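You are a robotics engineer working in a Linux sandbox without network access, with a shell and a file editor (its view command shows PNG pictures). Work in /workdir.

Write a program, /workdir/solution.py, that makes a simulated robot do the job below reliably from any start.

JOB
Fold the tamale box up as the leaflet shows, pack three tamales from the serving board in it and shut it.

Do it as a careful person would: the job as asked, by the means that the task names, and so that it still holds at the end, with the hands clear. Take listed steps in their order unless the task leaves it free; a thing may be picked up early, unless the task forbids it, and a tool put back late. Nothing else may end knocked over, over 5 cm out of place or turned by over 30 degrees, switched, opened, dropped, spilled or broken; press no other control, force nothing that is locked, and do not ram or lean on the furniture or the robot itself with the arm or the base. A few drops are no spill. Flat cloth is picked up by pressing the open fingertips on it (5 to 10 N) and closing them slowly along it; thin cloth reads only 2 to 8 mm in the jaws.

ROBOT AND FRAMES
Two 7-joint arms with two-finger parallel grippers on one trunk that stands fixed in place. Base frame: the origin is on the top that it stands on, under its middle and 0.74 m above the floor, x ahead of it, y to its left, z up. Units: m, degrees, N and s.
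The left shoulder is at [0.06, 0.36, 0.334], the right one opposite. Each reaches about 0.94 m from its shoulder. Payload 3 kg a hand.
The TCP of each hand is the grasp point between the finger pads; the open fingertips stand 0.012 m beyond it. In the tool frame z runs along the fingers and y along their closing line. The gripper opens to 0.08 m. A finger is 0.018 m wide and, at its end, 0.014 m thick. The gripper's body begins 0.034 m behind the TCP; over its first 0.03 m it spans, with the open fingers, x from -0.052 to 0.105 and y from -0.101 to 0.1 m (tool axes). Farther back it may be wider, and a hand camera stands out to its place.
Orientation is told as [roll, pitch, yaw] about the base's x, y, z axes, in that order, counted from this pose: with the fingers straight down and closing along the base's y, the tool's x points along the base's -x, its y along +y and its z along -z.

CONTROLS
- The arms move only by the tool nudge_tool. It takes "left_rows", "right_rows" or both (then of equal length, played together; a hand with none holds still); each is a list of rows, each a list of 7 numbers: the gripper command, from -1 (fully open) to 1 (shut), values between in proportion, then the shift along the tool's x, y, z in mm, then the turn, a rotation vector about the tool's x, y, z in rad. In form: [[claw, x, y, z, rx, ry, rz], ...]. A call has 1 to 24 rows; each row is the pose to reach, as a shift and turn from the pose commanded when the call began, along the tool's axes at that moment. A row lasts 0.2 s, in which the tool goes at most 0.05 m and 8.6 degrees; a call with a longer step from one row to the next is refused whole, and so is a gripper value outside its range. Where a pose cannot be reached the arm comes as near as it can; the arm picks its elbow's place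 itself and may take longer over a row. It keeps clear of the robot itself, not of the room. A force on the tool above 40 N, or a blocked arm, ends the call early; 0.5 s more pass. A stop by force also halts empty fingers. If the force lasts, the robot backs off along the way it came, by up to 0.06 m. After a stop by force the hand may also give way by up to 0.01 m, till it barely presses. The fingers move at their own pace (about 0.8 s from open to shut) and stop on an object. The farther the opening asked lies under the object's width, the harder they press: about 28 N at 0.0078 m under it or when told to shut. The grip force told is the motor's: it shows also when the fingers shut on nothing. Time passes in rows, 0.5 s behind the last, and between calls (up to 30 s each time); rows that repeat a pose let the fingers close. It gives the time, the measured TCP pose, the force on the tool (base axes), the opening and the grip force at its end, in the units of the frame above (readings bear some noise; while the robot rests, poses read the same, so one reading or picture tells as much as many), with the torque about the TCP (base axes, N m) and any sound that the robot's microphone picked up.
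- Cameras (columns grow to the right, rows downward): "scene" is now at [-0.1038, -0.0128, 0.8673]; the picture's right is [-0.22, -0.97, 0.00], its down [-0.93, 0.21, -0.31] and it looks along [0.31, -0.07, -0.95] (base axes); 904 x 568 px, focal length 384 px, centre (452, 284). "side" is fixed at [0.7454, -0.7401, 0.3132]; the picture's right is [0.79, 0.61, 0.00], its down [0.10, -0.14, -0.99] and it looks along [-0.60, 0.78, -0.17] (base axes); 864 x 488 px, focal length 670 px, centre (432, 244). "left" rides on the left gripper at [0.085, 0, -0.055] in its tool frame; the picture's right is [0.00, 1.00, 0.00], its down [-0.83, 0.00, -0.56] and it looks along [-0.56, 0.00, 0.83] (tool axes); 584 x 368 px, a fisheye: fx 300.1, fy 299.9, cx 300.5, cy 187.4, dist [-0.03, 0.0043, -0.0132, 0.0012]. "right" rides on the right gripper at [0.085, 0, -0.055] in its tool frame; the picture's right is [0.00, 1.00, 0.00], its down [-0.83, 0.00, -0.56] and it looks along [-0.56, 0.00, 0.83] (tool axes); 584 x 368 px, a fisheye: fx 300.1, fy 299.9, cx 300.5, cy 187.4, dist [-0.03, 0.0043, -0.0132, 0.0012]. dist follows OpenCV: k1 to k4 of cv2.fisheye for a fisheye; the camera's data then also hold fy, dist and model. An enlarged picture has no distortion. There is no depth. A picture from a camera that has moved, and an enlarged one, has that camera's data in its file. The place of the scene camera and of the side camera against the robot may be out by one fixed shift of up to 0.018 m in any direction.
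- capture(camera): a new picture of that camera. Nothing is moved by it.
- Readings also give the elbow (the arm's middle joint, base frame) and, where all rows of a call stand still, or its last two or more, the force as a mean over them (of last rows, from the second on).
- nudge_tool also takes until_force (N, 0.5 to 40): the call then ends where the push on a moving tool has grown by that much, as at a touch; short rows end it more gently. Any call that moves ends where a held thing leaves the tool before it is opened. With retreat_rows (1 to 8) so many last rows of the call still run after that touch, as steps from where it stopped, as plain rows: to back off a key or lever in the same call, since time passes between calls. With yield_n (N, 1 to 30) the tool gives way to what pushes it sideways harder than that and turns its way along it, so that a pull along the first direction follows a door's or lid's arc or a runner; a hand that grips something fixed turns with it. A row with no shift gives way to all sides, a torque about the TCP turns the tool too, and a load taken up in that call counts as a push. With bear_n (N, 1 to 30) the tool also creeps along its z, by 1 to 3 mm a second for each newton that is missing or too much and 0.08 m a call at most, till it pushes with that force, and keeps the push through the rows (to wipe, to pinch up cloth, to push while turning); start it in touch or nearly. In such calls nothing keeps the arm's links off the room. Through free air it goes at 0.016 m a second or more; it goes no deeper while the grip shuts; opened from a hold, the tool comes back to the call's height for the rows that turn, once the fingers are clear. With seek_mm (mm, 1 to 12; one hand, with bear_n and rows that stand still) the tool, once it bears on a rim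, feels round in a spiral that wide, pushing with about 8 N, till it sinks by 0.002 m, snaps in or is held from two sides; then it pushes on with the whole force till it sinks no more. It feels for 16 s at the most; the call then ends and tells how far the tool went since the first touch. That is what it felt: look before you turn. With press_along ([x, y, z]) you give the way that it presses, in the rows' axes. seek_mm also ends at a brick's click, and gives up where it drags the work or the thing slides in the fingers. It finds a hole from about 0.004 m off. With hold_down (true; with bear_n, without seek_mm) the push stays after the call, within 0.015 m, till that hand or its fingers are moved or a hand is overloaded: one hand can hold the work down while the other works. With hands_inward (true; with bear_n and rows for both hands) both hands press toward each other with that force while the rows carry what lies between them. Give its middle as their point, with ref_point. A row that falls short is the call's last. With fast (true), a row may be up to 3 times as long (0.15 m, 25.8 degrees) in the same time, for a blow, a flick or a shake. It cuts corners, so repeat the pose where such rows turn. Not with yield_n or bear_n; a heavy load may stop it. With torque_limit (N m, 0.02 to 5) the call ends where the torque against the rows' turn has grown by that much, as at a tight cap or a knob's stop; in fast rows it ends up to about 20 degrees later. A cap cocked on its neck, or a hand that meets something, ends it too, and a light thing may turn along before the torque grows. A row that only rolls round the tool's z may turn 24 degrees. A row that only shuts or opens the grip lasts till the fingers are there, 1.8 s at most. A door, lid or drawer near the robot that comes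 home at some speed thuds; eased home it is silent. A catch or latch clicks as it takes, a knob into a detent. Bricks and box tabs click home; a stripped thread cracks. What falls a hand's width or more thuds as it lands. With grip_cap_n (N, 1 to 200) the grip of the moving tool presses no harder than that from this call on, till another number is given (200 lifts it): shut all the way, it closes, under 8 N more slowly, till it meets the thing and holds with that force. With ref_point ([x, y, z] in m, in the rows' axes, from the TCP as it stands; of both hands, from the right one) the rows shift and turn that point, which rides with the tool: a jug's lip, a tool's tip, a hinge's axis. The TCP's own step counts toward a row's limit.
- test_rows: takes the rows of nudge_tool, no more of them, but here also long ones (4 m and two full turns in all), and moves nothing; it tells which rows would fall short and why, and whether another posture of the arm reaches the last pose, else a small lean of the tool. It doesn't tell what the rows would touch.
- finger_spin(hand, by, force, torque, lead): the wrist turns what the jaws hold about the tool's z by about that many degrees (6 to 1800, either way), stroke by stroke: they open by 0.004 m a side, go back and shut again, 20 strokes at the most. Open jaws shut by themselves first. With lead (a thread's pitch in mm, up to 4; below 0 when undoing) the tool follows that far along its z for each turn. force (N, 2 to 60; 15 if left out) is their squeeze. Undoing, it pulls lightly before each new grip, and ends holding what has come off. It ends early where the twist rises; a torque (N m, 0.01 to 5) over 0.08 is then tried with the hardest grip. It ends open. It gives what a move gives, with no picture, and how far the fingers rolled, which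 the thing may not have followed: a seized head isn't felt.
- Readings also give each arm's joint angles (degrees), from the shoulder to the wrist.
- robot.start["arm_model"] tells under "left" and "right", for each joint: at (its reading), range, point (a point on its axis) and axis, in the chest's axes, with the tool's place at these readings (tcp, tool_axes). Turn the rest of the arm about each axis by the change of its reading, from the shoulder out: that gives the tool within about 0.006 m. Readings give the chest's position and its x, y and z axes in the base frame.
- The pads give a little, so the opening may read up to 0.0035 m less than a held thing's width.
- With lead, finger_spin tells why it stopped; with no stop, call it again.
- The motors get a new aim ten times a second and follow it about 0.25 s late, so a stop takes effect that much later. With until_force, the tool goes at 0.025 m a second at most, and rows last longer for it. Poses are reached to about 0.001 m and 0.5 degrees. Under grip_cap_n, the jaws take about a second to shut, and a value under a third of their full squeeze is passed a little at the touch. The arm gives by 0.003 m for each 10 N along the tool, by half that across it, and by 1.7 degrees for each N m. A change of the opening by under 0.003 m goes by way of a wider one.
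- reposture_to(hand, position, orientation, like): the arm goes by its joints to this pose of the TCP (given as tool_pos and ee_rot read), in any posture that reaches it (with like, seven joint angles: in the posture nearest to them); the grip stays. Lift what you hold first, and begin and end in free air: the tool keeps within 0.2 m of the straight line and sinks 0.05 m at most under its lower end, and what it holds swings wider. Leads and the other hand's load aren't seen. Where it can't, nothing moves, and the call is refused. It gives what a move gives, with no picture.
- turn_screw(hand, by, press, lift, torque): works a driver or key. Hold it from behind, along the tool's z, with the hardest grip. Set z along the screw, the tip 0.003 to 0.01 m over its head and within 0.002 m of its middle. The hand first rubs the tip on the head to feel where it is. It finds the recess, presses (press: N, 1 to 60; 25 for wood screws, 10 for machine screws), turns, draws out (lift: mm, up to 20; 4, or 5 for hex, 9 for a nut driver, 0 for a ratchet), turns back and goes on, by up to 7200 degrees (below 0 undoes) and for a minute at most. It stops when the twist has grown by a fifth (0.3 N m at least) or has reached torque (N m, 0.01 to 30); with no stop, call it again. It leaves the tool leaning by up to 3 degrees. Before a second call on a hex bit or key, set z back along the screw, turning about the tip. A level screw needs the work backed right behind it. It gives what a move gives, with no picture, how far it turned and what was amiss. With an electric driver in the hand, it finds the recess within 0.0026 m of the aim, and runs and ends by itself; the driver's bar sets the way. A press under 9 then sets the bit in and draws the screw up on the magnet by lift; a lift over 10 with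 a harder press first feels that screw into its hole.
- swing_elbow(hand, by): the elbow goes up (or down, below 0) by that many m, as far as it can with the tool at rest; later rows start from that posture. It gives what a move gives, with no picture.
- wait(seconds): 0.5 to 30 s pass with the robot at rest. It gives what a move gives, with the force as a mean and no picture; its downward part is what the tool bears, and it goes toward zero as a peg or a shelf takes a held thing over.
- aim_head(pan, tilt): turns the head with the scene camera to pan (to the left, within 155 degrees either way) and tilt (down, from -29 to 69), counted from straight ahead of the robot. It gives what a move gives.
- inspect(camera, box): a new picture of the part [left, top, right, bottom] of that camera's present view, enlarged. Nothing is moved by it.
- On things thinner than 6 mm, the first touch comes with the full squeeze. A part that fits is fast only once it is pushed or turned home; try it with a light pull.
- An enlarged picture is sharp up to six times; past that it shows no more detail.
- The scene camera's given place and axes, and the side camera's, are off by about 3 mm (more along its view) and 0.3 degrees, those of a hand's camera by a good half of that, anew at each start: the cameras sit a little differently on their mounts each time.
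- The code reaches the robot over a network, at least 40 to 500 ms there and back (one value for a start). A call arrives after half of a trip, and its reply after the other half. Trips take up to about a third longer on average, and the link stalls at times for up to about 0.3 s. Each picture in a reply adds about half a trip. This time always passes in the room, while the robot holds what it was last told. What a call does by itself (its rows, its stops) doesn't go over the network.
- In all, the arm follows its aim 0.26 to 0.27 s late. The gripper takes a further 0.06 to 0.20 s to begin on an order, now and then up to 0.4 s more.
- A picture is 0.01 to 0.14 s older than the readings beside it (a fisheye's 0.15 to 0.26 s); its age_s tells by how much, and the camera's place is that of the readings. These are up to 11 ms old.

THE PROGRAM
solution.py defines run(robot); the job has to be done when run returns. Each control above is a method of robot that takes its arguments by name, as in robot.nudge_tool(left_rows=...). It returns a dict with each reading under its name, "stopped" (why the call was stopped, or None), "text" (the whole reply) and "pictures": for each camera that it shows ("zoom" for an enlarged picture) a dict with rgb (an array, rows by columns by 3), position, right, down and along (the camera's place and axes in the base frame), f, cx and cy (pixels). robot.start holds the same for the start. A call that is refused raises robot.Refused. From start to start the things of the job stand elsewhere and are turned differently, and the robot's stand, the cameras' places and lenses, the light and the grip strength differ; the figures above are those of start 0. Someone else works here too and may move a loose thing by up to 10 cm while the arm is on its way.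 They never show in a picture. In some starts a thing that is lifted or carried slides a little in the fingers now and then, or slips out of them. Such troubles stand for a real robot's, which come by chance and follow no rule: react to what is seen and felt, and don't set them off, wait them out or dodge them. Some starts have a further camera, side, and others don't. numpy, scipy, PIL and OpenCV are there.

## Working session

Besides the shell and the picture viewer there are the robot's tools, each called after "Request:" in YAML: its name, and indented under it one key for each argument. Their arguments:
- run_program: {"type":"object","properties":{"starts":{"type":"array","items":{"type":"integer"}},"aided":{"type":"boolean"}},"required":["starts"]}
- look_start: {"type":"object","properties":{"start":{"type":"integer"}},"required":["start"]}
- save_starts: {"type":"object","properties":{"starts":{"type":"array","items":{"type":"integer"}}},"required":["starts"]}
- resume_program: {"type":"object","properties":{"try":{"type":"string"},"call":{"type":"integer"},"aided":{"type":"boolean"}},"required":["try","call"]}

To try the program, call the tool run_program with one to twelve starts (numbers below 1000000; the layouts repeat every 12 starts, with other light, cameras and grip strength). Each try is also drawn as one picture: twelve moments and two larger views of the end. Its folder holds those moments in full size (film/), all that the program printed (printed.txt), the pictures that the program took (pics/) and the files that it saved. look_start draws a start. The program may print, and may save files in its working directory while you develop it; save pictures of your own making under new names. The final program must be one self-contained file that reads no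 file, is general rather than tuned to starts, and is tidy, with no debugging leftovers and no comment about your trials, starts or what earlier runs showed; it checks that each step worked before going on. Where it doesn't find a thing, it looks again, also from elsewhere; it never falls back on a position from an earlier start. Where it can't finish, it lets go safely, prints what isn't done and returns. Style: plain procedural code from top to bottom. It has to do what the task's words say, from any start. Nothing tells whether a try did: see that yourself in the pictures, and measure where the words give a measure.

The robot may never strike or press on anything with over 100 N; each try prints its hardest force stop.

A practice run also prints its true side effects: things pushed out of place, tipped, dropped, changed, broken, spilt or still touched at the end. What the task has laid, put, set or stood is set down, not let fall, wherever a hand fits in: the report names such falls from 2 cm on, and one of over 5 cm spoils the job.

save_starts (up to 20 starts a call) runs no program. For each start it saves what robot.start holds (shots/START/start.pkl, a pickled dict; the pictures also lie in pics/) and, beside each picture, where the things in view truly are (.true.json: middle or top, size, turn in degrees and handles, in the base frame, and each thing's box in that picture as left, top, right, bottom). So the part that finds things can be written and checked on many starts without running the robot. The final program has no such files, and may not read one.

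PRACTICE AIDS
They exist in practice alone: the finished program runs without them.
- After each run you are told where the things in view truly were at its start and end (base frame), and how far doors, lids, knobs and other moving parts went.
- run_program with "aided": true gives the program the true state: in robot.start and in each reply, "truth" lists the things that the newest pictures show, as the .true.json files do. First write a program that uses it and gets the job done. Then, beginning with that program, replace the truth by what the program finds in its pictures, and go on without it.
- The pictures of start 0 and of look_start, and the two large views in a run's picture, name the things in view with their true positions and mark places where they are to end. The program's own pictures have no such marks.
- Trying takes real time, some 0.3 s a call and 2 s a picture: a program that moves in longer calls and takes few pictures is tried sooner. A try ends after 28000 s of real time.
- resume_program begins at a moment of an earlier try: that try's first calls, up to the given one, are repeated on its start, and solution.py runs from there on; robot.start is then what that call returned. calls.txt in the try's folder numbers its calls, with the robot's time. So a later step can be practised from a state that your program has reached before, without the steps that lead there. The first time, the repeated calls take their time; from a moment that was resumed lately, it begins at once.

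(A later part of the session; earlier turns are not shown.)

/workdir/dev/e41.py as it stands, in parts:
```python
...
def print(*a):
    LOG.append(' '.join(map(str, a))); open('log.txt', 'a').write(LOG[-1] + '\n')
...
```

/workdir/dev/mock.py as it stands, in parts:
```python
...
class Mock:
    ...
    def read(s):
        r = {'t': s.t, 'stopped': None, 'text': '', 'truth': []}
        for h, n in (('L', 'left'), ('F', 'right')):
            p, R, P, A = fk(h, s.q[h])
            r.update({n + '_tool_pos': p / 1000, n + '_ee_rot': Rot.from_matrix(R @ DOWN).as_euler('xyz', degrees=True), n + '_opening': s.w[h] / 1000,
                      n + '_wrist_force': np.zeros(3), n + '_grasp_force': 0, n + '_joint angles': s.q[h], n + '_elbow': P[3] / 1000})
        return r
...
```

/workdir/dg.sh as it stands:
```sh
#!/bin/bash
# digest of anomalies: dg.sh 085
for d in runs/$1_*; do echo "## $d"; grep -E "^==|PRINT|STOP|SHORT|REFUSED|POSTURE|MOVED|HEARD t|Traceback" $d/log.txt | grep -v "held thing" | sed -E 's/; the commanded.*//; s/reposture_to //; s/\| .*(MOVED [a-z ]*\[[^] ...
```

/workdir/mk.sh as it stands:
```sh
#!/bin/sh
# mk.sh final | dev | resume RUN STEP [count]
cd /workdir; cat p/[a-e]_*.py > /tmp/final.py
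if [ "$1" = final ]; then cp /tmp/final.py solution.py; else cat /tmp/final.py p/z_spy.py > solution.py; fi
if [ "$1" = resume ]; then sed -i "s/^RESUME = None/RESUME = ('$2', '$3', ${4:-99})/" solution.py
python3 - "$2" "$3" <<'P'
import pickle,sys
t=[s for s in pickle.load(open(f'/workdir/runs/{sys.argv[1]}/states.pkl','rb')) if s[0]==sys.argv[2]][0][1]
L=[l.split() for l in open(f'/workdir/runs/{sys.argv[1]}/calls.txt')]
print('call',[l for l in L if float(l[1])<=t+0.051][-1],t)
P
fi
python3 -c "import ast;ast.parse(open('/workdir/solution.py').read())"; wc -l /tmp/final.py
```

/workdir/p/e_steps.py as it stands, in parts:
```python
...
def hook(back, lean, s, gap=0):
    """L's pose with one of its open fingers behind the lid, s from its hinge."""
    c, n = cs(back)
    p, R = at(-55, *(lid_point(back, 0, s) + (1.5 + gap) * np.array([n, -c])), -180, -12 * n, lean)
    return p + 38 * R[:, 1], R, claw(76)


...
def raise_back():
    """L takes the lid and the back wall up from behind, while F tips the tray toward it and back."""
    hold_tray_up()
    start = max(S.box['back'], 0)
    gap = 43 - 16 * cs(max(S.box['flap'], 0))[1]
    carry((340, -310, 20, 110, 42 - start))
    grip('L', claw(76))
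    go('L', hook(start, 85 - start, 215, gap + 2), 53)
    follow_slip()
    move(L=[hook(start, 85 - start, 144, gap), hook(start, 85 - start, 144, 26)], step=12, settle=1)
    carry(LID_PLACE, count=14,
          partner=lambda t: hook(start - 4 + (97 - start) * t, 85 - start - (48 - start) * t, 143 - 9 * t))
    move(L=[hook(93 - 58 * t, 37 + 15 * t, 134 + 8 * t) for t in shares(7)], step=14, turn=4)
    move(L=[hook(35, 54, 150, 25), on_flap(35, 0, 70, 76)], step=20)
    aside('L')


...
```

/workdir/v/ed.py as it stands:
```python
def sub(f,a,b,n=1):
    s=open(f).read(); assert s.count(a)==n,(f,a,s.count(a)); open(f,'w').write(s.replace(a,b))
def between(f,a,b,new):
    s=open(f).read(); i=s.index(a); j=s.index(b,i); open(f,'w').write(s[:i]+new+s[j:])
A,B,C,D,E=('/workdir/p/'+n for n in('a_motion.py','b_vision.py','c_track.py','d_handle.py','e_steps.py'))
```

```bash
cd /workdir; python3 - <<'E'
exec(open('v/ed.py').read())
sub(E,"[hook(start, 85 - start, 144, gap), hook(start, 85 - start, 144, 26)]","[hook(start, 85 - start, 144, gap)]")
E
cat p/b_vision.py
```

```text
# ---------------------------------------------------------------- the box as hinged panels, 3 mm thick

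def symmetric(points):
    return points + [(-x, y) for x, y in points[::-1]]


def flipped(points, sign_x, sign_y=1):
    return [(sign_x * x, sign_y * y) for x, y in points]


SIDE = [(86.5, -70.7), (139.2, -70.7), (139.2, 70.7), (86.5, 70.7)]
EAR = [(89.2, 70.7), (137.4, 70.7), (137.4, 110.3), (127.3, 130.3), (89.2, 130.3)]
WING = [(82, 133.4), (90, 135.9), (99.5, 141.1), (109.6, 152.6), (117.7, 165.1), (126.5, 182.4), (126.5, 241.1),
        (82, 258.4)]
# name: (the panel it hangs on, the point of its crease nearest to the origin, its outline in the flat blank)
PANELS = {
    'floor': (None, (0, 74), symmetric([(86.5, -74), (86.5, 74)])),
    'far': ('floor', (86.5, 0), SIDE),
    'near': ('floor', (-86.5, 0), flipped(SIDE, -1)),
    'far_front_ear': ('far', (0, -70.7), flipped(EAR, 1, -1)),
    'near_front_ear': ('near', (0, -70.7), flipped(EAR, -1, -1)),
    'far_back_ear': ('far', (0, 70.7), EAR),
    'near_back_ear': ('near', (0, 70.7), flipped(EAR, -1)),
    'front': ('floor', (0, -74), symmetric([(86.5, -127.1), (86.5, -74)])),
    'rim': ('front', (0, -127.1), symmetric([(83, -133.9), (83, -127.1)])),
    'inner': ('rim', (0, -133.9), symmetric([(81.1, -184.4), (82.9, -133.9)])),
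    'back': (None, (0, 74), symmetric([(86.5, 74), (86.5, 127)])),
    'lid': ('back', (0, 127), symmetric([(82.4, 127), (82.4, 265.2)])),
    'far_wing': ('lid', (82, 0), WING),
    'near_wing': ('lid', (-82, 0), flipped(WING, -1)),
    'flap': ('lid', (0, 265.2), symmetric([(76.5, 265.2), (65.5, 309.4)])),
}


def build_model():
    """The panels' bounding planes, and marks along the borders of their faces with the normals and panel of each."""
    planes = np.tile([0, 0, 1.0, -3], (len(PANELS), 10, 1))
    planes[:, 1] = 0, 0, -1, 0
    marks = []
    for k, (_, _, outline) in enumerate(PANELS.values()):
        corners = np.c_[outline, np.zeros(len(outline))]
        for j, (a, b) in enumerate(zip(corners, np.roll(corners, 1, 0))):
            normal = unit(np.cross(b - a, Z))
            normal *= np.sign(normal @ (a - corners.mean(0)))
            planes[k, j + 2] = *normal, -normal @ a
            count = max(1, int(np.linalg.norm(b - a) / 5))
            for x, y, _ in a + np.outer(shares(count) - 0.5 / count, b - a):
                on_tab = y < -184 and 27 < abs(x) < 68
                marks += [(x, y, z, *normal, 0, 0, z / 1.5 - 1, k) for z in (0, 3) if not on_tab]
    marks = np.array(marks)
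    beyond = np.c_[marks[:, :2] + 0.8 * marks[:, 3:5], np.full(len(marks), 1.5), np.ones(len(marks))]
    is_cut = ((planes @ beyond.T).max(1) > 0).all(0)
    return planes, marks[:, :3], marks[:, 3:6], marks[:, 6:9], marks[:, 9].astype(int), is_cut


PLANES, MARKS, EDGE_NORMALS, FACE_NORMALS, OWNER, IS_CUT = build_model()


def frames(box):
    """The rotations and shifts that take the panels from the flat blank to their places."""
    found = {}
    for name, (parent, crease, _) in PANELS.items():
        R, t = found[parent] if parent else box_frame(box)
        pivot = np.array([*crease, 1.5])
        turn = rot(unit(np.cross(pivot, Z)), box[name])
        found[name] = R @ turn, t + R @ (pivot - turn @ pivot)
    return [np.array(values) for values in zip(*found.values())]


def turned(R, vectors):
    return np.einsum('nij,nj->ni', R[OWNER], vectors)


def placed(panels):
    return turned(panels[0], MARKS) + panels[1][OWNER]


def hanging_on(name):
    """The numbers of a panel and of all that hang on it."""
    children = [child for child, (parent, _, _) in PANELS.items() if parent == name]
    return [list(PANELS).index(name)] + [k for child in children for k in hanging_on(child)]


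def first_hit(panels, eye, points):
    """Where the rays from an eye through points first meet the card: 1 is at the point, inf is never."""
    R, t = panels
    normals = np.einsum('kij,kpj->kpi', R, PLANES[..., :3])
    height = dot(normals, (eye - t)[:, None]) + PLANES[..., 3]
    rate = normals @ (points - eye).T
    crossing = -height[..., None] / np.where(np.abs(rate) < 1e-9, 1e-9, rate)
    enter, leave = np.where(rate < 0, crossing, 0).max(1), np.where(rate >= 0, crossing, np.inf).min(1)
    return np.where(enter < leave, enter, np.inf).min(0)


# ---------------------------------------------------------------- pictures

MAST = [((22, 0, 0), (22, 0, 25), 52), ((5, 0, 140), (62, 0, 140), 31), ((15, 0, 20), (15, 0, 140), 25),
        ((10, 0, 140), (-110, 0, 600), 22)]


def robot_capsules(camera):
    """Capsules (end, end, radius) round the parts of the robot that can hide something from a camera."""
    parts = list(MAST)
    for hand in 'LF':
        joints = chain(hand, np.array(reading(hand, 'joint angles')))[2]
        p, R = measured(hand)
        half = opening(hand) / 2
        parts += [(joints[1] * [1, 1, 0] - 30 * X, joints[1], 95), (joints[1], joints[3], 90)]
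        parts += [(p + R @ [0, s * (half + 7), 5], p + R @ [0, s * (half + 20), -35], 17) for s in (-1, 1)]
        if hand != camera:
            parts += [(joints[3], joints[5], 95), (joints[5], p - 150 * R[:, 2], 62),
                      (p + R @ [0, -75, -70], p + R @ [0, 75, -70], 44),
                      (p + R @ [-35, 0, -65], p + R @ [85, 0, -65], 28)]
    return parts


def hidden(view, points):
    distance = np.linalg.norm(points - view.eye, axis=-1)
    ray = (points - view.eye) / distance[..., None]
    covered = np.zeros(distance.shape, bool)
    for a, b, radius in view.capsules:
        a, b = a - view.eye, np.subtract(b, a)
        along = ray @ b
        near = a + np.clip(((ray @ a) * along - a @ b) / np.maximum(b @ b - along ** 2, 1e-6), 0, 1)[..., None] * b
        covered |= np.linalg.norm(near - np.clip(dot(near, ray), 0, distance)[..., None] * ray, axis=-1) < radius
    return covered


def correct(view):
    """Sets a view's eye and axes from the picture's data and what is known of its camera's seat."""
    error, data = S.seats[view.camera], view.data
    view.eye = 1000 * S.M @ data['position'] + view.mount @ error[:3]
    view.axes = rot(view.mount @ error[3:], 1) @ S.M @ np.array([data['right'], data['down'], data['along']]).T


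def make_view(camera, data):
    """A picture with three layers: light, redness, and tint (1 on card, 0 on grey things and on the board)."""
    r, g, b = np.log(cv2.GaussianBlur(data['rgb'].astype(np.float32), (0, 0), 0.7) + 4).transpose(2, 0, 1)
    warm, red, lit = r - b, cv2.GaussianBlur(r + b - 2 * g, (0, 0), 1), g >= min(np.log(35), np.median(g))
    grey = lit & (np.abs(warm - np.percentile(warm[lit], 25)) < 0.04)
    warm, red = warm - np.median(warm[grey]), red - np.median(red[grey])
    view = SimpleNamespace(camera=camera, data=data, capsules=robot_capsules(camera), light=g, red=red,
                           mount=np.eye(3) if camera == 'S' else measured(camera)[1],
                           tint=np.clip((warm - 8 * np.maximum(red - 0.01, 0)) / 0.39, 0, 1.3))
    correct(view)
    return view


def pixels(view, points):
    d, data = (points - view.eye) @ view.axes, view.data
    if data.get('model') == 'fisheye':
        off = np.hypot(d[..., 0], d[..., 1]) + 1e-9
        angle = np.arctan2(off, d[..., 2])
        scale = np.where(angle < 1.05, angle * np.polyval([*data['dist'][::-1], 1], angle ** 2), 1e3) / off
    else:
        scale = 1 / np.maximum(d[..., 2], 1e-3)
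    return d[..., :2] * scale[..., None] * [data['f'], data.get('fy', data['f'])] + [data['cx'], data['cy']]


def sample(view, layer, points):
    """A layer's values at a table of points; nan outside the picture."""
    if not points.size:
        return np.zeros(points.shape[:2])
    uv = np.clip(pixels(view, points), -9, 9999).astype(np.float32)
    return cv2.remap(layer, uv[..., 0], uv[..., 1], cv2.INTER_LINEAR, borderValue=np.nan)


def look(camera):
    """A new view from a hand's camera, or the whole view of the scene camera ('S')."""
    name = S.arm.get(camera, 'scene')
    return make_view(camera, S.robot.capture(camera=name)['pictures'][name])


def close_look(point=None):
    """An enlarged view from the scene camera, of the box unless a point is given."""
    if point is None:
        marks = placed(frames(S.box))
        point = (marks.min(0) + marks.max(0)) / 2
    size = np.array(S.scene.data['rgb'].shape[1::-1])
    half = np.minimum(S.scene.data['f'] * np.array([0.36, 0.252]), size / 2)
    middle = np.clip(pixels(S.scene, np.array(point, float)), half, size - half)
    reply = S.robot.inspect(camera='scene', box=[int(v) for v in (*(middle - half), *(middle + half))])
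    return make_view('S', reply['pictures']['zoom'])


# ---------------------------------------------------------------- fitting the model to pictures

def silhouette(view, panels, margin, among=True):
    """The marks on the box's outline in a view: their numbers, their places and the way out from each."""
    points = placed(panels)
    ray = unit(points - view.eye)
    edge, face = turned(panels[0], EDGE_NORMALS), turned(panels[0], FACE_NORMALS)
    out = unit(np.cross(np.cross(edge, face), ray))
    out *= np.sign(dot(out, edge + face))[:, None]
    keep = np.flatnonzero(among & (dot(edge, ray) * dot(face, ray) < 0))
    for gap in (0.6, margin):
        keep = keep[np.isinf(first_hit(panels, view.eye, points[keep] + gap * out[keep]))]
    keep = keep[~hidden(view, points[keep])]
    return keep, points[keep], out[keep]


def edge_offsets(view, points, out, span):
    """For each point: how far out the card's tint ends, how clearly (nan outside the picture) and how noisily."""
    pixel = np.linalg.norm(points - view.eye, axis=1) / view.data['f']
    step = np.maximum(0.5 * pixel, span / 16)
    ticks = np.outer(step, np.arange(-22, 23))
    line = points[:, None] + ticks[..., None] * out[:, None]
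    side = np.cross(out, unit(points - view.eye))[:, None]
    tint = np.mean([sample(view, view.tint, line + s * side) for s in (-1.5, 0, 1.5)], axis=0)
    seen, tint = np.isfinite(tint).all(1), np.nan_to_num(tint)
    weights = enumerate((0.3, 0.3, 0.2, 0.12, 0.08), 1)
    drop = sum(weight * (tint[:, 5 - k:40 - k] - tint[:, 5 + k:40 + k]) for k, weight in weights)
    best = np.argmax((drop * np.exp(-0.5 * (ticks[:, 5:-5] / span) ** 2))[:, 1:-1], axis=1) + 1
    a, b, c = (drop[np.arange(len(best)), best + k] for k in (-1, 0, 1))
    offset = step * (best - 17 + np.clip(0.5 * (a - c) / np.minimum(a - 2 * b + c, -1e-6), -1, 1))
    return offset, np.where(seen, np.clip((b - 0.18) / 0.2, 0, 1), np.nan), np.hypot(0.4, 0.4 * pixel)


def fit(views, guess, spread, spans=(8, 5, 3, 2, 2), cameras=''):
    """Fits the box's values named in spread (how far each may be off), and the seats of the cameras named.

    Returns the box, and the share of its outline in sight that the pictures confirm.
    """
    box = dict(guess)
    seats = [v for camera in cameras for v in [10 if camera == 'S' else 1.5] * 3 + [0.3 if camera == 'S' else 0.2] * 3]
    loose = np.array([*spread.values(), *seats], float)
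    for span in spans:
        panels = frames(box)
        rates = np.stack([placed(frames({**box, k: box[k] + 0.1})) - placed(panels) for k in spread], axis=2) / 0.1
        rows = []
        for view in views:
            keep, points, out = silhouette(view, panels, span + 1)
            by_seat = -np.c_[out @ view.mount, np.radians(np.cross(points - view.eye, out)) @ view.mount]
            by_value = np.einsum('ni,nik->nk', out, rates[keep])
            rows.append(np.column_stack([*edge_offsets(view, points, out, span), by_value,
                                         *(by_seat * (camera == view.camera) for camera in cameras)]))
        rows = np.vstack(rows)
        rows = rows[np.isfinite(rows[:, 1])]
        (offset, clear, noise), slopes = rows[:, :3].T, rows[:, 3:]
        moved = np.array([*(box[k] - guess[k] for k in spread), *(v for camera in cameras for v in S.seats[camera])])
        change = np.zeros(len(loose))
        for _ in range(6):
            weight = 0.2 * clear / noise ** 2 / (1 + ((offset - slopes @ change) / (noise + span / 2.5)) ** 2) ** 2
            change = np.linalg.solve(slopes.T * weight @ slopes + np.diag(loose ** -2),
                                     slopes.T @ (weight * offset) - moved / loose ** 2)
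        for k, value in zip(spread, change):
            box[k] += value
        for camera, value in zip(cameras, change[len(spread):].reshape(-1, 6)):
            S.seats[camera] = S.seats[camera] + value
        for view in views:
            correct(view)
    agree = (np.abs(offset - slopes @ change) < 1 + noise) & (clear > 0.5)
    return box, agree.sum() / max(len(agree), 50)


def level_grid(x, y, z, reach, cell):
    ticks = np.arange(-reach, reach + 1, cell, dtype=float)
    return np.stack(np.broadcast_arrays(x + ticks[None], y + ticks[:, None], z), axis=2)


def search(view, box, reach, turn):
    """The box shifted and turned to where its outline best covers the card-coloured part of a view from above."""
    cell, half = 4, 360
    grid = level_grid(box['x'], box['y'], 0, half + reach, cell)
    card = np.nan_to_num(np.clip((sample(view, view.tint, grid) - 0.55) / 0.2, -0.4, 1)) * ~hidden(view, grid)
    found = []
    for yaw in box['yaw'] + np.arange(-turn, turn + 1, 3):
        points = placed(frames({**box, 'yaw': yaw}))
        shadow = view.eye + (points - view.eye) * view.eye[2] / (view.eye[2] - points[:, 2:])
        shadow = np.int32(16 * (shadow[:, :2] - [box['x'], box['y']] + half) / cell)
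        shape = np.zeros((2 * half // cell + 1,) * 2, np.float32)
        for k in range(len(PANELS)):
            cv2.fillConvexPoly(shape, cv2.convexHull(shadow[OWNER == k]), 1, shift=4)
        shape = cv2.erode(shape, np.ones((2, 2)))
        shape = 2.5 * shape - 1.5 * cv2.dilate(shape, np.ones((11, 11)))
        _, score, _, (u, v) = cv2.minMaxLoc(cv2.matchTemplate(np.float32(card), shape, cv2.TM_CCORR))
        found.append((score, box['x'] + cell * u - reach, box['y'] + cell * v - reach, yaw))
    return {**box, **dict(zip(POSE, max(found)[1:]))}


def evidence(views, box, name):
    """How well a panel and those that hang on it match the pictures, by their outline and their cut edges."""
    panels = frames(box)
    moving = np.isin(OWNER, hanging_on(name))
    cut = moving & IS_CUT & (MARKS[:, 2] > 0)
    middles = (placed(panels) - 1.5 * turned(panels[0], FACE_NORMALS))[cut]
    along = turned(panels[0], np.cross(EDGE_NORMALS, Z))[cut]
    total = 0
    for view in views:
        distance = np.linalg.norm(middles - view.eye, axis=1)
        across = np.cross(along, unit(middles - view.eye))
        shown = (first_hit(panels, view.eye, middles) > 1 - 7 / distance) & ~hidden(view, middles)
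        light = sample(view, view.light, middles[:, None] + unit(across)[:, None] * np.linspace(-2.5, 2.5, 7)[:, None])
        total += np.nansum(shown * np.linalg.norm(across, axis=1) * (np.minimum(np.ptp(light, axis=1), 0.45) - 0.2))
        _, points, out = silhouette(view, panels, 4, moving)
        tint = sample(view, view.tint, points[:, None] + out[:, None] * np.array([[-3], [-1.5], [1.5], [3]]))
        total += 0.4 * np.nansum(np.minimum(tint, 1) @ [0.5, 0.5, -0.5, -0.5] - 0.3)
    return total


def scan(views, box, **angles):
    """The box with some creases set to those of the given angles that the pictures bear out best."""
    choices = [{**box, **dict(zip(angles, values))} for values in itertools.product(*angles.values())]
    return max(choices, key=lambda choice: evidence(views, choice, next(iter(angles))))


def find_leaflet(views):
    """Middle (x, y) and yaw of the foot of the leaflet's face, or None if it does not stand ahead of the robot."""
    t = np.linspace(0.04, 0.96, 12)
    border = np.array([(u, 0) for u in np.linspace(-195, 195, 24)] + [(u, 297 * v) for u in (-210, 210) for v in t])
    inward = np.repeat([[0, 1], [1, 0], [-1, 0]], [24, 12, 12], axis=0)
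    face = np.array([Y, [0.451, 0, 0.893]])
    best = 360, 200, 0
    for counts, sizes, gap in (((24, 20, 15), (5, 8, 2), 6), ((5, 5, 5), (1.5, 3, 0.7), 3),
                               ((4, 3, 4), (0.5, 1.5, 0.25), 1.8)):
        xs, ys, yaws = (value + size * np.arange(-n, n + 1) for value, n, size in zip(best, counts, sizes))
        spots = np.stack(np.meshgrid(xs, ys, [0]), axis=-1).reshape(-1, 1, 3)
        found = []
        for yaw in yaws:
            inner, outer = (spots + (border + s * gap * inward) @ face @ rot(Z, yaw).T for s in (1, -1))
            steps = [sample(view, view.light, inner) - sample(view, view.light, outer) for view in views]
            scores = np.nan_to_num(np.clip(steps, -0.1, 0.2)).mean((0, 2))
            found.append((scores.max(), *spots[np.argmax(scores), 0, :2], yaw))
        score, *best = max(found)
    return best if score > 0.038 else None


def yellow(view, points):
    return np.float32(np.nan_to_num(np.clip(-sample(view, view.red, points), 0.09, 0.22), nan=0.09))


def find_tamales(view, x, y, reach):
    """Up to three tamales round a place, as (x, y, yaw): yellow bars, less red than what lies round them."""
    cell, half = 2, 70
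    table = yellow(view, level_grid(x, y, 23, half + reach, cell))
    local = level_grid(0, 0, 0, half, cell)
    yaws, scores = np.arange(-90, 90, 3), []
    for yaw in yaws:
        across, along, _ = np.abs(local @ rot(Z, yaw)).transpose(2, 0, 1)
        distance = np.hypot(across, np.maximum(along - 35, 0))
        bar, ring = distance < 18, (distance >= 18) & (distance < 27)
        scores.append(cv2.matchTemplate(table, np.float32(bar / bar.sum() - ring / ring.sum()), cv2.TM_CCORR))
    best, spots = np.max(scores, axis=0), level_grid(x, y, 23, reach, cell)
    found = []
    while len(found) < 3 and best.max() > 0.04:
        v, u = np.unravel_index(np.argmax(best), best.shape)
        yaw = yaws[np.argmax([score[v, u] for score in scores])]
        found.append((*spots[v, u, :2], yaw))
        across, along, _ = np.abs((spots - spots[v, u]) @ rot(Z, yaw)).transpose(2, 0, 1)
        best[(across < 30) & (along < 85)] = 0
    return found


def fit_tamale(views, x, y, yaw):
    """Middle, yaw and tilt of the tamale near a place, and how clearly it shows so in the poorer of two views."""
    inner = [(s, t, 0) for s in (-15, 0, 15) for t in np.linspace(-35, 35, 6)] + [(0, t, 0) for t in (-48, 48)] * 2
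    outer = [(s, t, 0) for s in (-22, 22) for t in np.linspace(-35, 35, 6)] + [(0, t, 0) for t in (-58, 58)] * 2
    weights = np.r_[np.ones(len(inner)) / len(inner), -np.ones(len(outer)) / len(outer)]
    draw, middle, spread = np.random.default_rng(0), [x, y, 28, yaw, 0], np.diag([10, 10, 16, 14, 24]) ** 2
    for _ in range(14):
        poses = draw.multivariate_normal(middle, spread, 2000)
        axes = Rotation.from_euler('ZX', poses[:, 3:], degrees=True).as_matrix()
        points = poses[:, None, :3] + np.array(inner + outer) @ axes.transpose(0, 2, 1)
        scores = np.array([yellow(view, points) @ weights for view in views])
        best = np.argsort(scores.sum(0))[-120:]
        middle, spread = poses[best].mean(0), np.cov(poses[best].T)
    return middle, scores[:, best].mean(1).min()
```

```bash
cd /workdir; ./mk.sh final; awk 'length>120{print FILENAME": "FNR": "length}' /tmp/final.py; python3 -m pyflakes /tmp/final.py 2>&1 | head; python3 - <<'E'
import ast,re
s=open('/tmp/final.py').read(); t=ast.parse(s)
names=[n.name for n in t.body if isinstance(n,(ast.FunctionDef,ast.ClassDef))]+[x.id for n in t.body if isinstance(n,ast.Assign) for tt in n.targets for x in ast.walk(tt) if isinstance(x,ast.Name)]
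print([n for n in names if len(re.findall(r'\b'+n+r'\b',s))<2])
for f in ast.walk(t):
    if isinstance(f,ast.FunctionDef):
        used={x.id for x in ast.walk(f) if isinstance(x,ast.Name) and isinstance(x.ctx,ast.Load)}
        un=[a.arg for a in f.args.args if a.arg not in used]+[x.id for x in ast.walk(f) if isinstance(x,ast.Name) and isinstance(x.ctx,ast.Store) and x.id not in used and x.id!='_']
        if un: print(f.name,un)
E
grep -n "open(" /tmp/final.py
```

```text
1669 /tmp/final.py
python3.13: No module named pyflakes
['run']
```

```bash
cd /workdir; ./mk.sh dev
```

```text
1669 /tmp/final.py
```

Request:
run_program:
  starts: [144,155]
  aided: true

```text
start 144: the program ran to its end; ended at 968 s after 465 calls; force stops 6, the hardest at 40 N; side effects: none; picture: runs/102_start144/film.png
truly, at the start (base frame, m): tamale box middle [0.153, 0.098, 0.002], turned -8.0 degrees; tamale middle [0.072, -0.195, 0.022], turned 5.0 degrees; tamale box inside top [0.153, 0.1, 0.003], turned -8.0 degrees; tamale middle [0.154, -0.195, 0.022], turned 0.0 degrees; tamale middle [0.236, -0.195, 0.022], turned -5.0 degrees
truly, at the end (base frame, m): tamale box middle [0.235, -0.049, 0.002], turned 0.0 degrees; tamale middle [0.289, -0.047, 0.013], turned 2.0 degrees; tamale box inside top [0.235, -0.048, 0.003], turned 0.0 degrees; tamale middle [0.182, -0.047, 0.013], turned 2.0 degrees; tamale middle [0.236, -0.05, 0.013], turned 3.0 degrees; tamale box wall top middle [0.235, -0.12, 0.055], turned to 85.4 degrees (shut 90.0, open 0.0); tamale box right front ear middle [0.293, -0.12, 0.028], turned to 89.6 degrees (shut 90.0, open 0.0); tamale box front wall middle [0.235, -0.124, 0.028], turned to 89.5 degrees (shut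 90.0, open 0.0); tamale box inner wall middle [0.235, -0.116, 0.029], turned to 93.8 degrees (shut 90.0, open 0.0); tamale box lid flap middle [0.235, -0.112, 0.031], turned to 86.8 degrees (shut 90.0, open 0.0); tamale box right lid wing middle [0.316, -0.045, 0.033], turned to 93.7 degrees (shut 90.0, open 0.0); tamale box right side middle [0.322, -0.049, 0.028], turned to 89.4 degrees (shut 90.0, open 0.0); tamale box left front ear middle [0.178, -0.12, 0.028], turned to 89.6 degrees (shut 90.0, open 0.0); tamale box lid middle [0.235, -0.042, 0.054], turned to 93.0 degrees (shut 90.0, open 0.0); serving board middle [0.154, -0.195, 0.006], turned 90.0 degrees; tamale box right back ear middle [0.292, 0.022, 0.028], turned to 89.5 degrees (shut 90.0, open 0.0)
truly, parts that move: tamale box right lid wing turns from 90 (shut) to 0 (open) degrees: 0 at the start, 0 to 172 on the way, 93.7 at the end; tamale box right back ear turns from 90 (shut) to 0 (open) degrees: 0 at the start, 0 to 170.4 on the way, 89.5 at the end; tamale box lid flap turns from 90 (shut) to 0 (open) degrees: 0 at the start, 0 to 117.5 on the way, 86.8 at the end; tamale box right front ear turns from 90 (shut) to 0 (open) degrees: -0 at the start, -0 to 128 on the way, 89.6 at the end; tamale box inner wall turns from 90 (shut) to 0 (open) degrees: -0 at the start, -7.3 to 107 on the way, 93.8 at the end; tamale box wall top turns from 90 (shut) to 0 (open) degrees: -0 at the start, -0 to 98 on the way, 85.4 at the end; tamale box front wall turns from 90 (shut) to 0 (open) degrees: -0 at the start, -0.3 to 90.6 on the way, 89.5 at the end; tamale box right side turns from 90 (shut) to 0 (open) degrees: -0 at the start, -0 to 114.9 on the way, 89.4 at the end
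[939] (moved) shut the box
[968] The box is folded, packed with three tamales and shut.

start 155: the program ran to its end; ended at 971 s after 470 calls; force stops 3, the hardest at 40 N; side effects: none; picture: runs/102_start155/film.png
truly, at the start (base frame, m): tamale box middle [0.165, 0.16, 0.002], turned 21.0 degrees; tamale middle [0.154, -0.195, 0.022], turned 0.0 degrees; tamale box inside top [0.164, 0.161, 0.003], turned 21.0 degrees; tamale middle [0.236, -0.195, 0.022], turned -5.0 degrees; tamale middle [0.072, -0.195, 0.022], turned 5.0 degrees; tamale box right front ear middle [0.306, 0.106, 0.002], turned to -0.0 degrees (shut 90.0, open 0.0); tamale box right side middle [0.271, 0.199, 0.002], turned to -0.0 degrees (shut 90.0, open 0.0)
truly, at the end (base frame, m): tamale box middle [0.23, -0.049, 0.002], turned 0.0 degrees; tamale middle [0.285, -0.047, 0.013], turned 0.0 degrees; tamale box inside top [0.23, -0.047, 0.003], turned 0.0 degrees; tamale middle [0.176, -0.053, 0.013], turned 4.0 degrees; tamale middle [0.23, -0.044, 0.013], turned 1.0 degrees; tamale box right front ear middle [0.287, -0.12, 0.028], turned to 89.6 degrees (shut 90.0, open 0.0); tamale box wall top middle [0.229, -0.12, 0.055], turned to 86.7 degrees (shut 90.0, open 0.0); tamale box front wall middle [0.229, -0.123, 0.028], turned to 89.5 degrees (shut 90.0, open 0.0); tamale box inner wall middle [0.229, -0.116, 0.029], turned to 92.5 degrees (shut 90.0, open 0.0); tamale box lid flap middle [0.229, -0.111, 0.031], turned to 86.9 degrees (shut 90.0, open 0.0); tamale box right lid wing middle [0.31, -0.045, 0.034], turned to 93.4 degrees (shut 90.0, open 0.0); tamale box right side middle [0.316, -0.049, 0.028], turned to 89.4 degrees (shut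 90.0, open 0.0); tamale box lid middle [0.23, -0.042, 0.054], turned to 92.9 degrees (shut 90.0, open 0.0); tamale box left front ear middle [0.172, -0.119, 0.028], turned to 89.6 degrees (shut 90.0, open 0.0); serving board middle [0.158, -0.195, 0.006], turned 90.0 degrees; tamale box right back ear middle [0.288, 0.022, 0.028], turned to 89.7 degrees (shut 90.0, open 0.0)
truly, parts that move: tamale box right front ear turns from 90 (shut) to 0 (open) degrees: -0 at the start, -0 to 131.7 on the way, 89.6 at the end; tamale box right side turns from 90 (shut) to 0 (open) degrees: -0 at the start, -0 to 112.5 on the way, 89.4 at the end; tamale box right back ear turns from 90 (shut) to 0 (open) degrees: 0 at the start, 0 to 169 on the way, 89.7 at the end; tamale box right lid wing turns from 90 (shut) to 0 (open) degrees: 0 at the start, 0 to 172 on the way, 93.4 at the end; tamale box inner wall turns from 90 (shut) to 0 (open) degrees: -0 at the start, -7.6 to 108.3 on the way, 92.5 at the end; tamale box wall top turns from 90 (shut) to 0 (open) degrees: -0 at the start, -0 to 97.9 on the way, 86.7 at the end; tamale box front wall turns from 90 (shut) to 0 (open) degrees: -0 at the start, -0 to 90.6 on the way, 89.5 at the end; tamale box left front ear turns from 90 (shut) to 0 (open) degrees: -0 at the start, -29.6 to 125.8 on the way, 89.6 at the end
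[850] Trying to pack three tamales: a finger met something beside the tamale.
[942] (moved) shut the box
[971] The box is folded, packed with three tamales and shut.
```

```bash
cd /workdir; ./dg.sh 102 30; for s in 144 155; do awk '/== raise the back wall t/,/== fold the near wing/' runs/102_start$s/log.txt | grep -v measure | cut -c1-150 | grep raise_back; done; awk '/== pack/,/END/' runs/102_start155/log.txt | grep -v measure | cut -c1-170 | grep -E "tamales|fit|TAM|PRINT|take_tam|shut|MOVED"
```

```text
## runs/102_start144
== raise the far wall t=40.7
   STOP in row 4 (right hand): the force on the tool passed its limit at 40 N (the readings are from after the
   STOP in row 9 (right hand): the force on the tool passed its limit at 40 N (the readings are from after the
   STOP in row 6 (right hand): the force on the tool passed its limit at 40 N (the readings are from after the
   STOP in row 3 (right hand): the force on the tool passed its limit at 40 N (the readings are from after the
== crease the front t=382.1
   STOP in row 8 (right hand): the force on the tool passed its limit at 40 N (the readings are from after the
== shut the box t=900.3
  PRINT (moved) shut the box
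  PRINT The box is folded, packed with three tamales and shut.
## runs/102_start155
== raise the far wall t=39.1
   STOP in row 3 (right hand): the force on the tool passed its limit at 40 N (the readings are from after the
== crease the front t=362.6
   STOP in row 11 (right hand): the force on the tool passed its limit at 40 N (the readings are from after th
== pack three tamales t=742.3
  PRINT Trying to pack three tamales: a finger met something beside the tamale.
  withdraw:1115 t=851 L=-170,-149,15 f=-0,0,1 w=70.1 MOVED serving board [4.0 0.0 0.0]
== shut the box t=904.0
  PRINT (moved) shut the box
  PRINT The box is folded, packed with three tamales and shut.
raise_back:1401 t=509 F=86,-45,26 f=0,0,-1 w=2.6 |  box=340,-311,19 up=107 tilt=42
raise_back:1402 t=510 L=166,457,-196 f=0,0,0 w=75.7 |  box=340,-311,19 up=107 tilt=42
raise_back:1403 t=512 go L  | lid=-2 box=340,-311,19 up=107 tilt=42
raise_back:1405 t=516 L=-55,269,-5 f=0,-0,-1 w=75.7 |  box=340,-311,19 up=107 tilt=42
raise_back:1406 t=522 L=-60,35,212 f=0,0,-0 w=75.9 F=86,-45,26 f=0,-1,-1 w=2.6 | back=85 lid=10 box=351,-286,20 up=78 tilt=1
raise_back:1408 t=527 L=-58,212,142 f=0,0,0 w=75.8 | back=36 box=351,-286,20 up=78 tilt=1
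raise_back:1409 t=529 L=-45,288,151 f=0,-0,-0 w=75.8 | back=32 box=351,-286,20 up=78 tilt=1
raise_back:1410 t=532 go L  |  box=351,-286,20 up=77 tilt=1
raise_back:1401 t=582 F=86,-45,25 f=0,-1,-1 w=2.6 |  box=340,-311,19 up=106 tilt=26
raise_back:1402 t=583 L=166,491,-81 f=0,-0,-0 w=75.4 |  box=340,-311,19 up=106 tilt=26
raise_back:1403 t=586 go L  |  box=340,-311,19 up=105 tilt=26
raise_back:1405 t=589 L=-58,261,56 f=-1,-1,0 w=75.4 |  box=340,-311,19 up=105 tilt=26
raise_back:1406 t=596 L=-61,36,213 f=-1,1,3 w=75.3 F=87,-45,25 f=1,-1,-3 w=2.6 | back=83 lid=11 flap=63 box=352,-287,20 up=73 tilt=4
raise_back:1408 t=601 L=-59,213,143 f=1,-1,-1 w=75.6 | back=33 box=351,-288,20 up=76 tilt=3
raise_back:1409 t=602 L=-46,289,152 f=-0,1,1 w=75.6 | back=30 flap=61 box=351,-288,20 up=76 tilt=3
raise_back:1410 t=606 go L  |  box=351,-288,20 up=76 tilt=3
raise_back:1401 t=495 F=87,-45,25 f=-0,0,-0 w=2.4 |  box=341,-312,19 up=106 tilt=42
raise_back:1402 t=496 L=166,457,-197 f=0,0,-0 w=76.1 |  box=341,-312,19 up=106 tilt=42
raise_back:1403 t=499 go L  | lid=-2 box=341,-312,19 up=106 tilt=42
raise_back:1405 t=502 L=-56,270,-6 f=0,-1,0 w=76.1 |  box=341,-312,19 up=106 tilt=42
raise_back:1406 t=508 L=-60,35,212 f=0,0,-0 w=76.2 F=87,-45,25 f=-0,-1,-1 w=2.4 | back=49 lid=10 box=352,-288,20 up=78 tilt=1
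raise_back:1408 t=513 L=-59,213,143 f=0,1,1 w=76.2 | back=35 box=352,-287,20 up=78 tilt=1
raise_back:1409 t=515 L=-45,287,149 f=1,-0,1 w=76.1 | back=32 box=352,-287,20 up=78 tilt=1
raise_back:1410 t=519 go L  |  box=352,-287,20 up=78 tilt=1
raise_back:1401 t=568 F=86,-44,25 f=-0,-0,-0 w=2.4 |  box=341,-312,19 up=106 tilt=27
raise_back:1402 t=569 L=166,490,-87 f=0,0,0 w=76.2 |  box=341,-312,19 up=106 tilt=27
raise_back:1403 t=572 go L  |  box=341,-312,19 up=106 tilt=27
raise_back:1405 t=575 L=-57,262,53 f=0,-1,0 w=76.2 |  box=341,-312,19 up=106 tilt=27
raise_back:1406 t=582 L=-61,37,214 f=-3,1,4 w=75.8 F=88,-45,25 f=3,-1,-5 w=2.4 | back=80 lid=13 flap=72 box=353,-286,19 up=74 tilt=3
raise_back:1408 t=587 L=-58,213,142 f=0,0,-1 w=76.1 | back=31 flap=64 box=351,-288,20 up=77 tilt=2
raise_back:1409 t=588 L=-45,290,152 f=0,0,0 w=76.1 | back=27 flap=62 box=351,-288,20 up=77 tilt=2
raise_back:1410 t=592 go L  |  box=351,-288,20 up=77 tilt=2
== pack three tamales t=742.3
   tamales #74 154,-192,3 72,-192,6 236,-192,-3 | true 154,-195,0,22 236,-195,-5,22 72,-195,5,22
take_tamale:1491 t=769 L=89,233,270 f=0,0,0 w=58.2 |  box=245,-45,-2
take_tamale:1492 t=774 go L  |  box=245,-45,-2
   fit [234.1 -191.7 25.1 -4.7 -3.0] 0.13
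take_tamale:1497 t=776 L=-10,-149,43 f=0,-0,-1 w=58.2 |  box=245,-45,-2
take_tamale:1499 t=778 L=-9,-150,18 f=-1,-1,0 w=58.2 |  box=245,-45,-2
take_tamale:1502 t=780 L=-9,-150,18 f=0,0,0 w=33.8 | TAM 233,-195,22 box=245,-45,-2
take_tamale:1505 t=781 L=-10,-149,82 f=0,1,0 w=33.8 |  box=245,-45,-2
   tamales #79 154,-192,3 72,-192,6 276,-40,-3 | true 282,-42,0,13 154,-195,0,22 72,-195,5,22
take_tamale:1491 t=798 L=89,233,270 f=0,-0,-0 w=57.5 |  box=245,-45,-2
take_tamale:1492 t=802 go L  |  box=245,-45,-2
   fit [152.4 -189.4 29.4 0.6 -2.1] 0.13
take_tamale:1497 t=804 L=-92,-148,42 f=-0,-0,-0 w=57.5 |  box=245,-45,-2
take_tamale:1499 t=806 L=-91,-148,18 f=1,0,-0 w=57.5 |  box=245,-45,-2
take_tamale:1502 t=808 L=-91,-148,18 f=0,-0,0 w=33.3 |  box=245,-45,-2
take_tamale:1505 t=810 L=-91,-148,82 f=-0,-2,-1 w=33.3 |  box=245,-45,-2
   tamales #84 72,-192,6 200,-42,-3 274,-40,3 | true 279,-42,0,13 204,-45,-1,13 72,-195,5,22
spread_tamales:1476 t=828 L=-1,2,128 f=1,-1,1 w=0.0 |  box=242,-45,-2
spread_tamales:1478 t=830 L=0,2,39 f=-0,0,-0 w=0.0 |  box=242,-45,-2
spread_tamales:1479 t=832 L=0,3,9 f=1,-0,1 w=0.0 |  box=242,-45,-2
spread_tamales:1480 t=835 L=-0,3,8 f=0,-0,-0 w=41.0 |  box=241,-45,-2
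spread_tamales:1481 t=837 L=-2,3,131 f=-0,0,-0 w=35.8 |  box=241,-45,-2
take_tamale:1491 t=839 L=-1,3,131 f=0,0,-0 w=58.1 |  box=241,-45,-2
take_tamale:1492 t=841 go L  |  box=241,-45,-2
   fit [69.9 -189.4 28.4 5.3 0.8] 0.128
take_tamale:1497 t=844 L=-170,-149,43 f=0,0,-0 w=58.1 | TAM 164,-204,22 box=241,-45,-2
take_tamale:1499 t=845 L=-170,-149,19 f=1,-0,-1 w=58.1 |  box=241,-45,-2
take_tamale:1502 t=847 L=-170,-149,19 f=-0,-0,-0 w=23.8 |  box=241,-45,-2
take_tamale:1507 t=849 L=-170,-149,19 f=-0,0,-0 w=57.8 |  box=241,-45,-2
take_tamale:1499 t=850 L=-170,-149,15 f=-0,1,1 w=57.8 |  box=241,-45,-2
PRINT Trying to pack three tamales: a finger met something beside the tamale.
withdraw:1115 t=851 L=-170,-149,15 f=-0,0,1 w=70.1 | MOVED serving board [4.0 0.0 0.0] TAM 168,-204,22 box=241,-45,-2
   tamales #89 168,-202,9 288,-40,-3 184,-44,3 | true 294,-43,-1,13 187,-46,2,13 168,-204,9,22
spread_tamales:1476 t=868 L=0,3,131 f=0,0,0 w=0.0 |  box=241,-45,-2
spread_tamales:1478 t=870 L=0,3,42 f=-0,-1,-0 w=0.0 |  box=241,-45,-2
spread_tamales:1479 t=872 L=1,3,9 f=-0,0,1 w=0.0 |  box=241,-45,-2
spread_tamales:1480 t=875 L=1,3,9 f=0,-0,0 w=41.0 |  box=241,-45,-2
spread_tamales:1481 t=877 L=1,3,132 f=-0,0,-0 w=35.8 |  box=241,-45,-2
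take_tamale:1491 t=878 L=1,3,132 f=0,0,-0 w=58.0 |  box=241,-45,-2
take_tamale:1492 t=881 go L  |  box=241,-45,-2
   fit [166.2 -203.9 26.2 10.0 0.8] 0.13
take_tamale:1497 t=883 L=-70,-163,42 f=0,-0,-0 w=58.0 |  box=241,-45,-2
take_tamale:1499 t=885 L=-73,-162,18 f=-0,-1,0 w=58.0 |  box=241,-45,-2
take_tamale:1502 t=887 L=-73,-162,18 f=-0,-0,-0 w=33.3 |  box=241,-45,-2
take_tamale:1505 t=888 L=-74,-164,83 f=-1,-0,0 w=33.3 |  box=241,-45,-2
   tamales #96 184,-44,3 236,-36,-3 290,-40,-3 | true 296,-43,-1,13 187,-46,2,13 241,-40,-1,13
== shut the box t=904.0
shut:1577 t=910 L=87,236,270 f=0,-0,0 w=0.1 F=239,-351,280 f=-0,-0,-0 w=78.2 |  box=242,-45,-2
shut:1578 t=913 go F  |  box=242,-45,-2
shut:1580 t=916 F=89,-84,12 f=-0,-0,0 w=78.2 |  box=242,-44,-2
shut:1585 t=918 go L  |  box=242,-44,-2
shut:1586 t=921 L=49,266,43 f=0,-0,-0 w=0.1 |  box=242,-44,-2
shut:1587 t=928 L=50,69,177 f=-0,-0,0 w=0.1 | Fbe=90 lid=8 box=242,-44,-2
shut:1589 t=932 L=14,8,121 f=0,1,1 w=0.1 | back=90 lid=48 box=233,-46,0
shut:1595 t=936 L=16,44,105 f=0,0,1 w=77.6 |  box=233,-45,0
shut:1598 t=939 F=90,-124,88 f=-1,-0,-0 w=78.2 |  box=233,-45,0
shut:1599 t=942 L=15,47,65 f=0,1,1 w=68.8 | lid=60 box=233,-47,-1
PRINT (moved) shut the box
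shut:1603 t=945 L=15,47,66 f=0,-1,1 w=68.8 |  box=230,-49,-1
shut:1604 t=946 F=90,-90,97 f=1,0,0 w=78.2 |  box=230,-49,-1
shut:1606 t=948 F=90,-77,85 f=1,-1,0 w=78.1 | flap=89 box=230,-49,-1
shut:1606 t=950 F=90,-70,83 f=0,-2,1 w=78.2 | flap=101 box=230,-49,-1
shut:1606 t=951 F=91,-62,82 f=-0,-2,0 w=78.2 | flap=114 box=230,-49,-1
shut:1608 t=953 L=15,47,64 f=0,2,1 w=68.5 F=91,-65,73 f=-0,-2,-0 w=78.2 | lid=66 flap=112 box=230,-49,-1
shut:1608 t=955 L=15,45,61 f=-0,2,2 w=67.8 F=91,-68,61 f=-0,-2,-0 w=78.2 | lid=72 flap=110 box=229,-49,-1
shut:1608 t=956 L=16,44,59 f=0,1,1 w=67.6 F=90,-70,52 f=0,-2,1 w=78.2 | back=87 lid=79 flap=104 box=230,-48,0
shut:1609 t=959 F=89,-113,113 f=-0,-2,0 w=78.2 | flap=95 box=230,-49,0
shut:1610 t=961 L=16,43,51 f=2,-0,3 w=64.7 | lid=93 flap=87 box=230,-49,0
shut:1611 t=962 L=16,49,54 f=0,0,-0 w=75.8 |  box=230,-49,0
shut:1612 t=965 L=14,47,125 f=-0,-1,-0 w=75.8 |  box=230,-49,0
shut:1613 t=969 go L  |  box=230,-49,0
shut:1614 t=971 go F  |  box=230,-49,0
PRINT The box is folded, packed with three tamales and shut.
```

View /workdir/runs/102_start144/film.png

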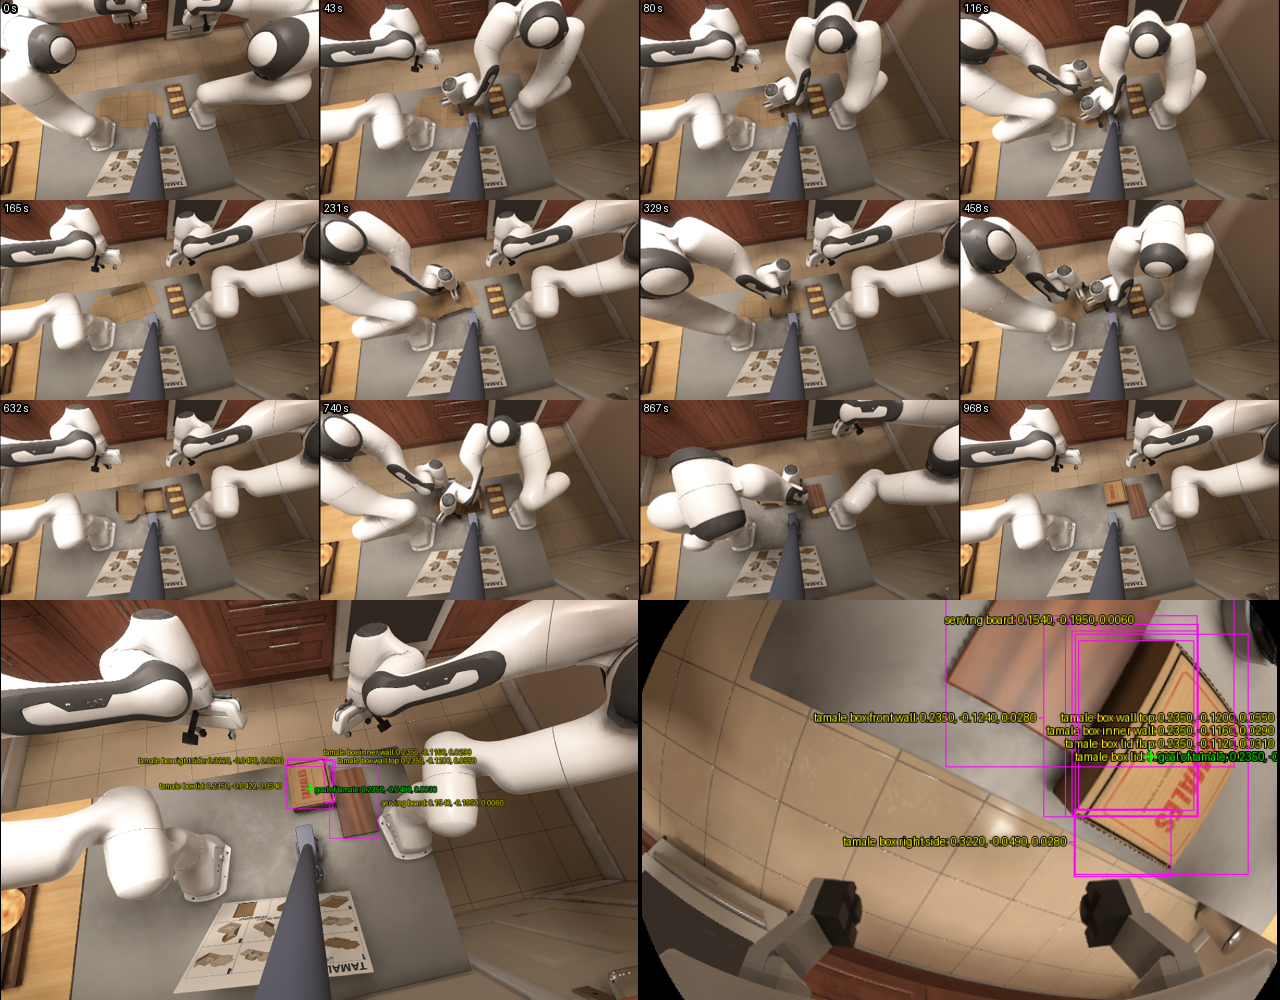

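```bash
cd /workdir; ./mk.sh final; cp solution.py sol_final_b.py; rm -rf p_b; cp -r p p_b; grep -c "open(" solution.py
```

```text
1669 /tmp/final.py
0
```

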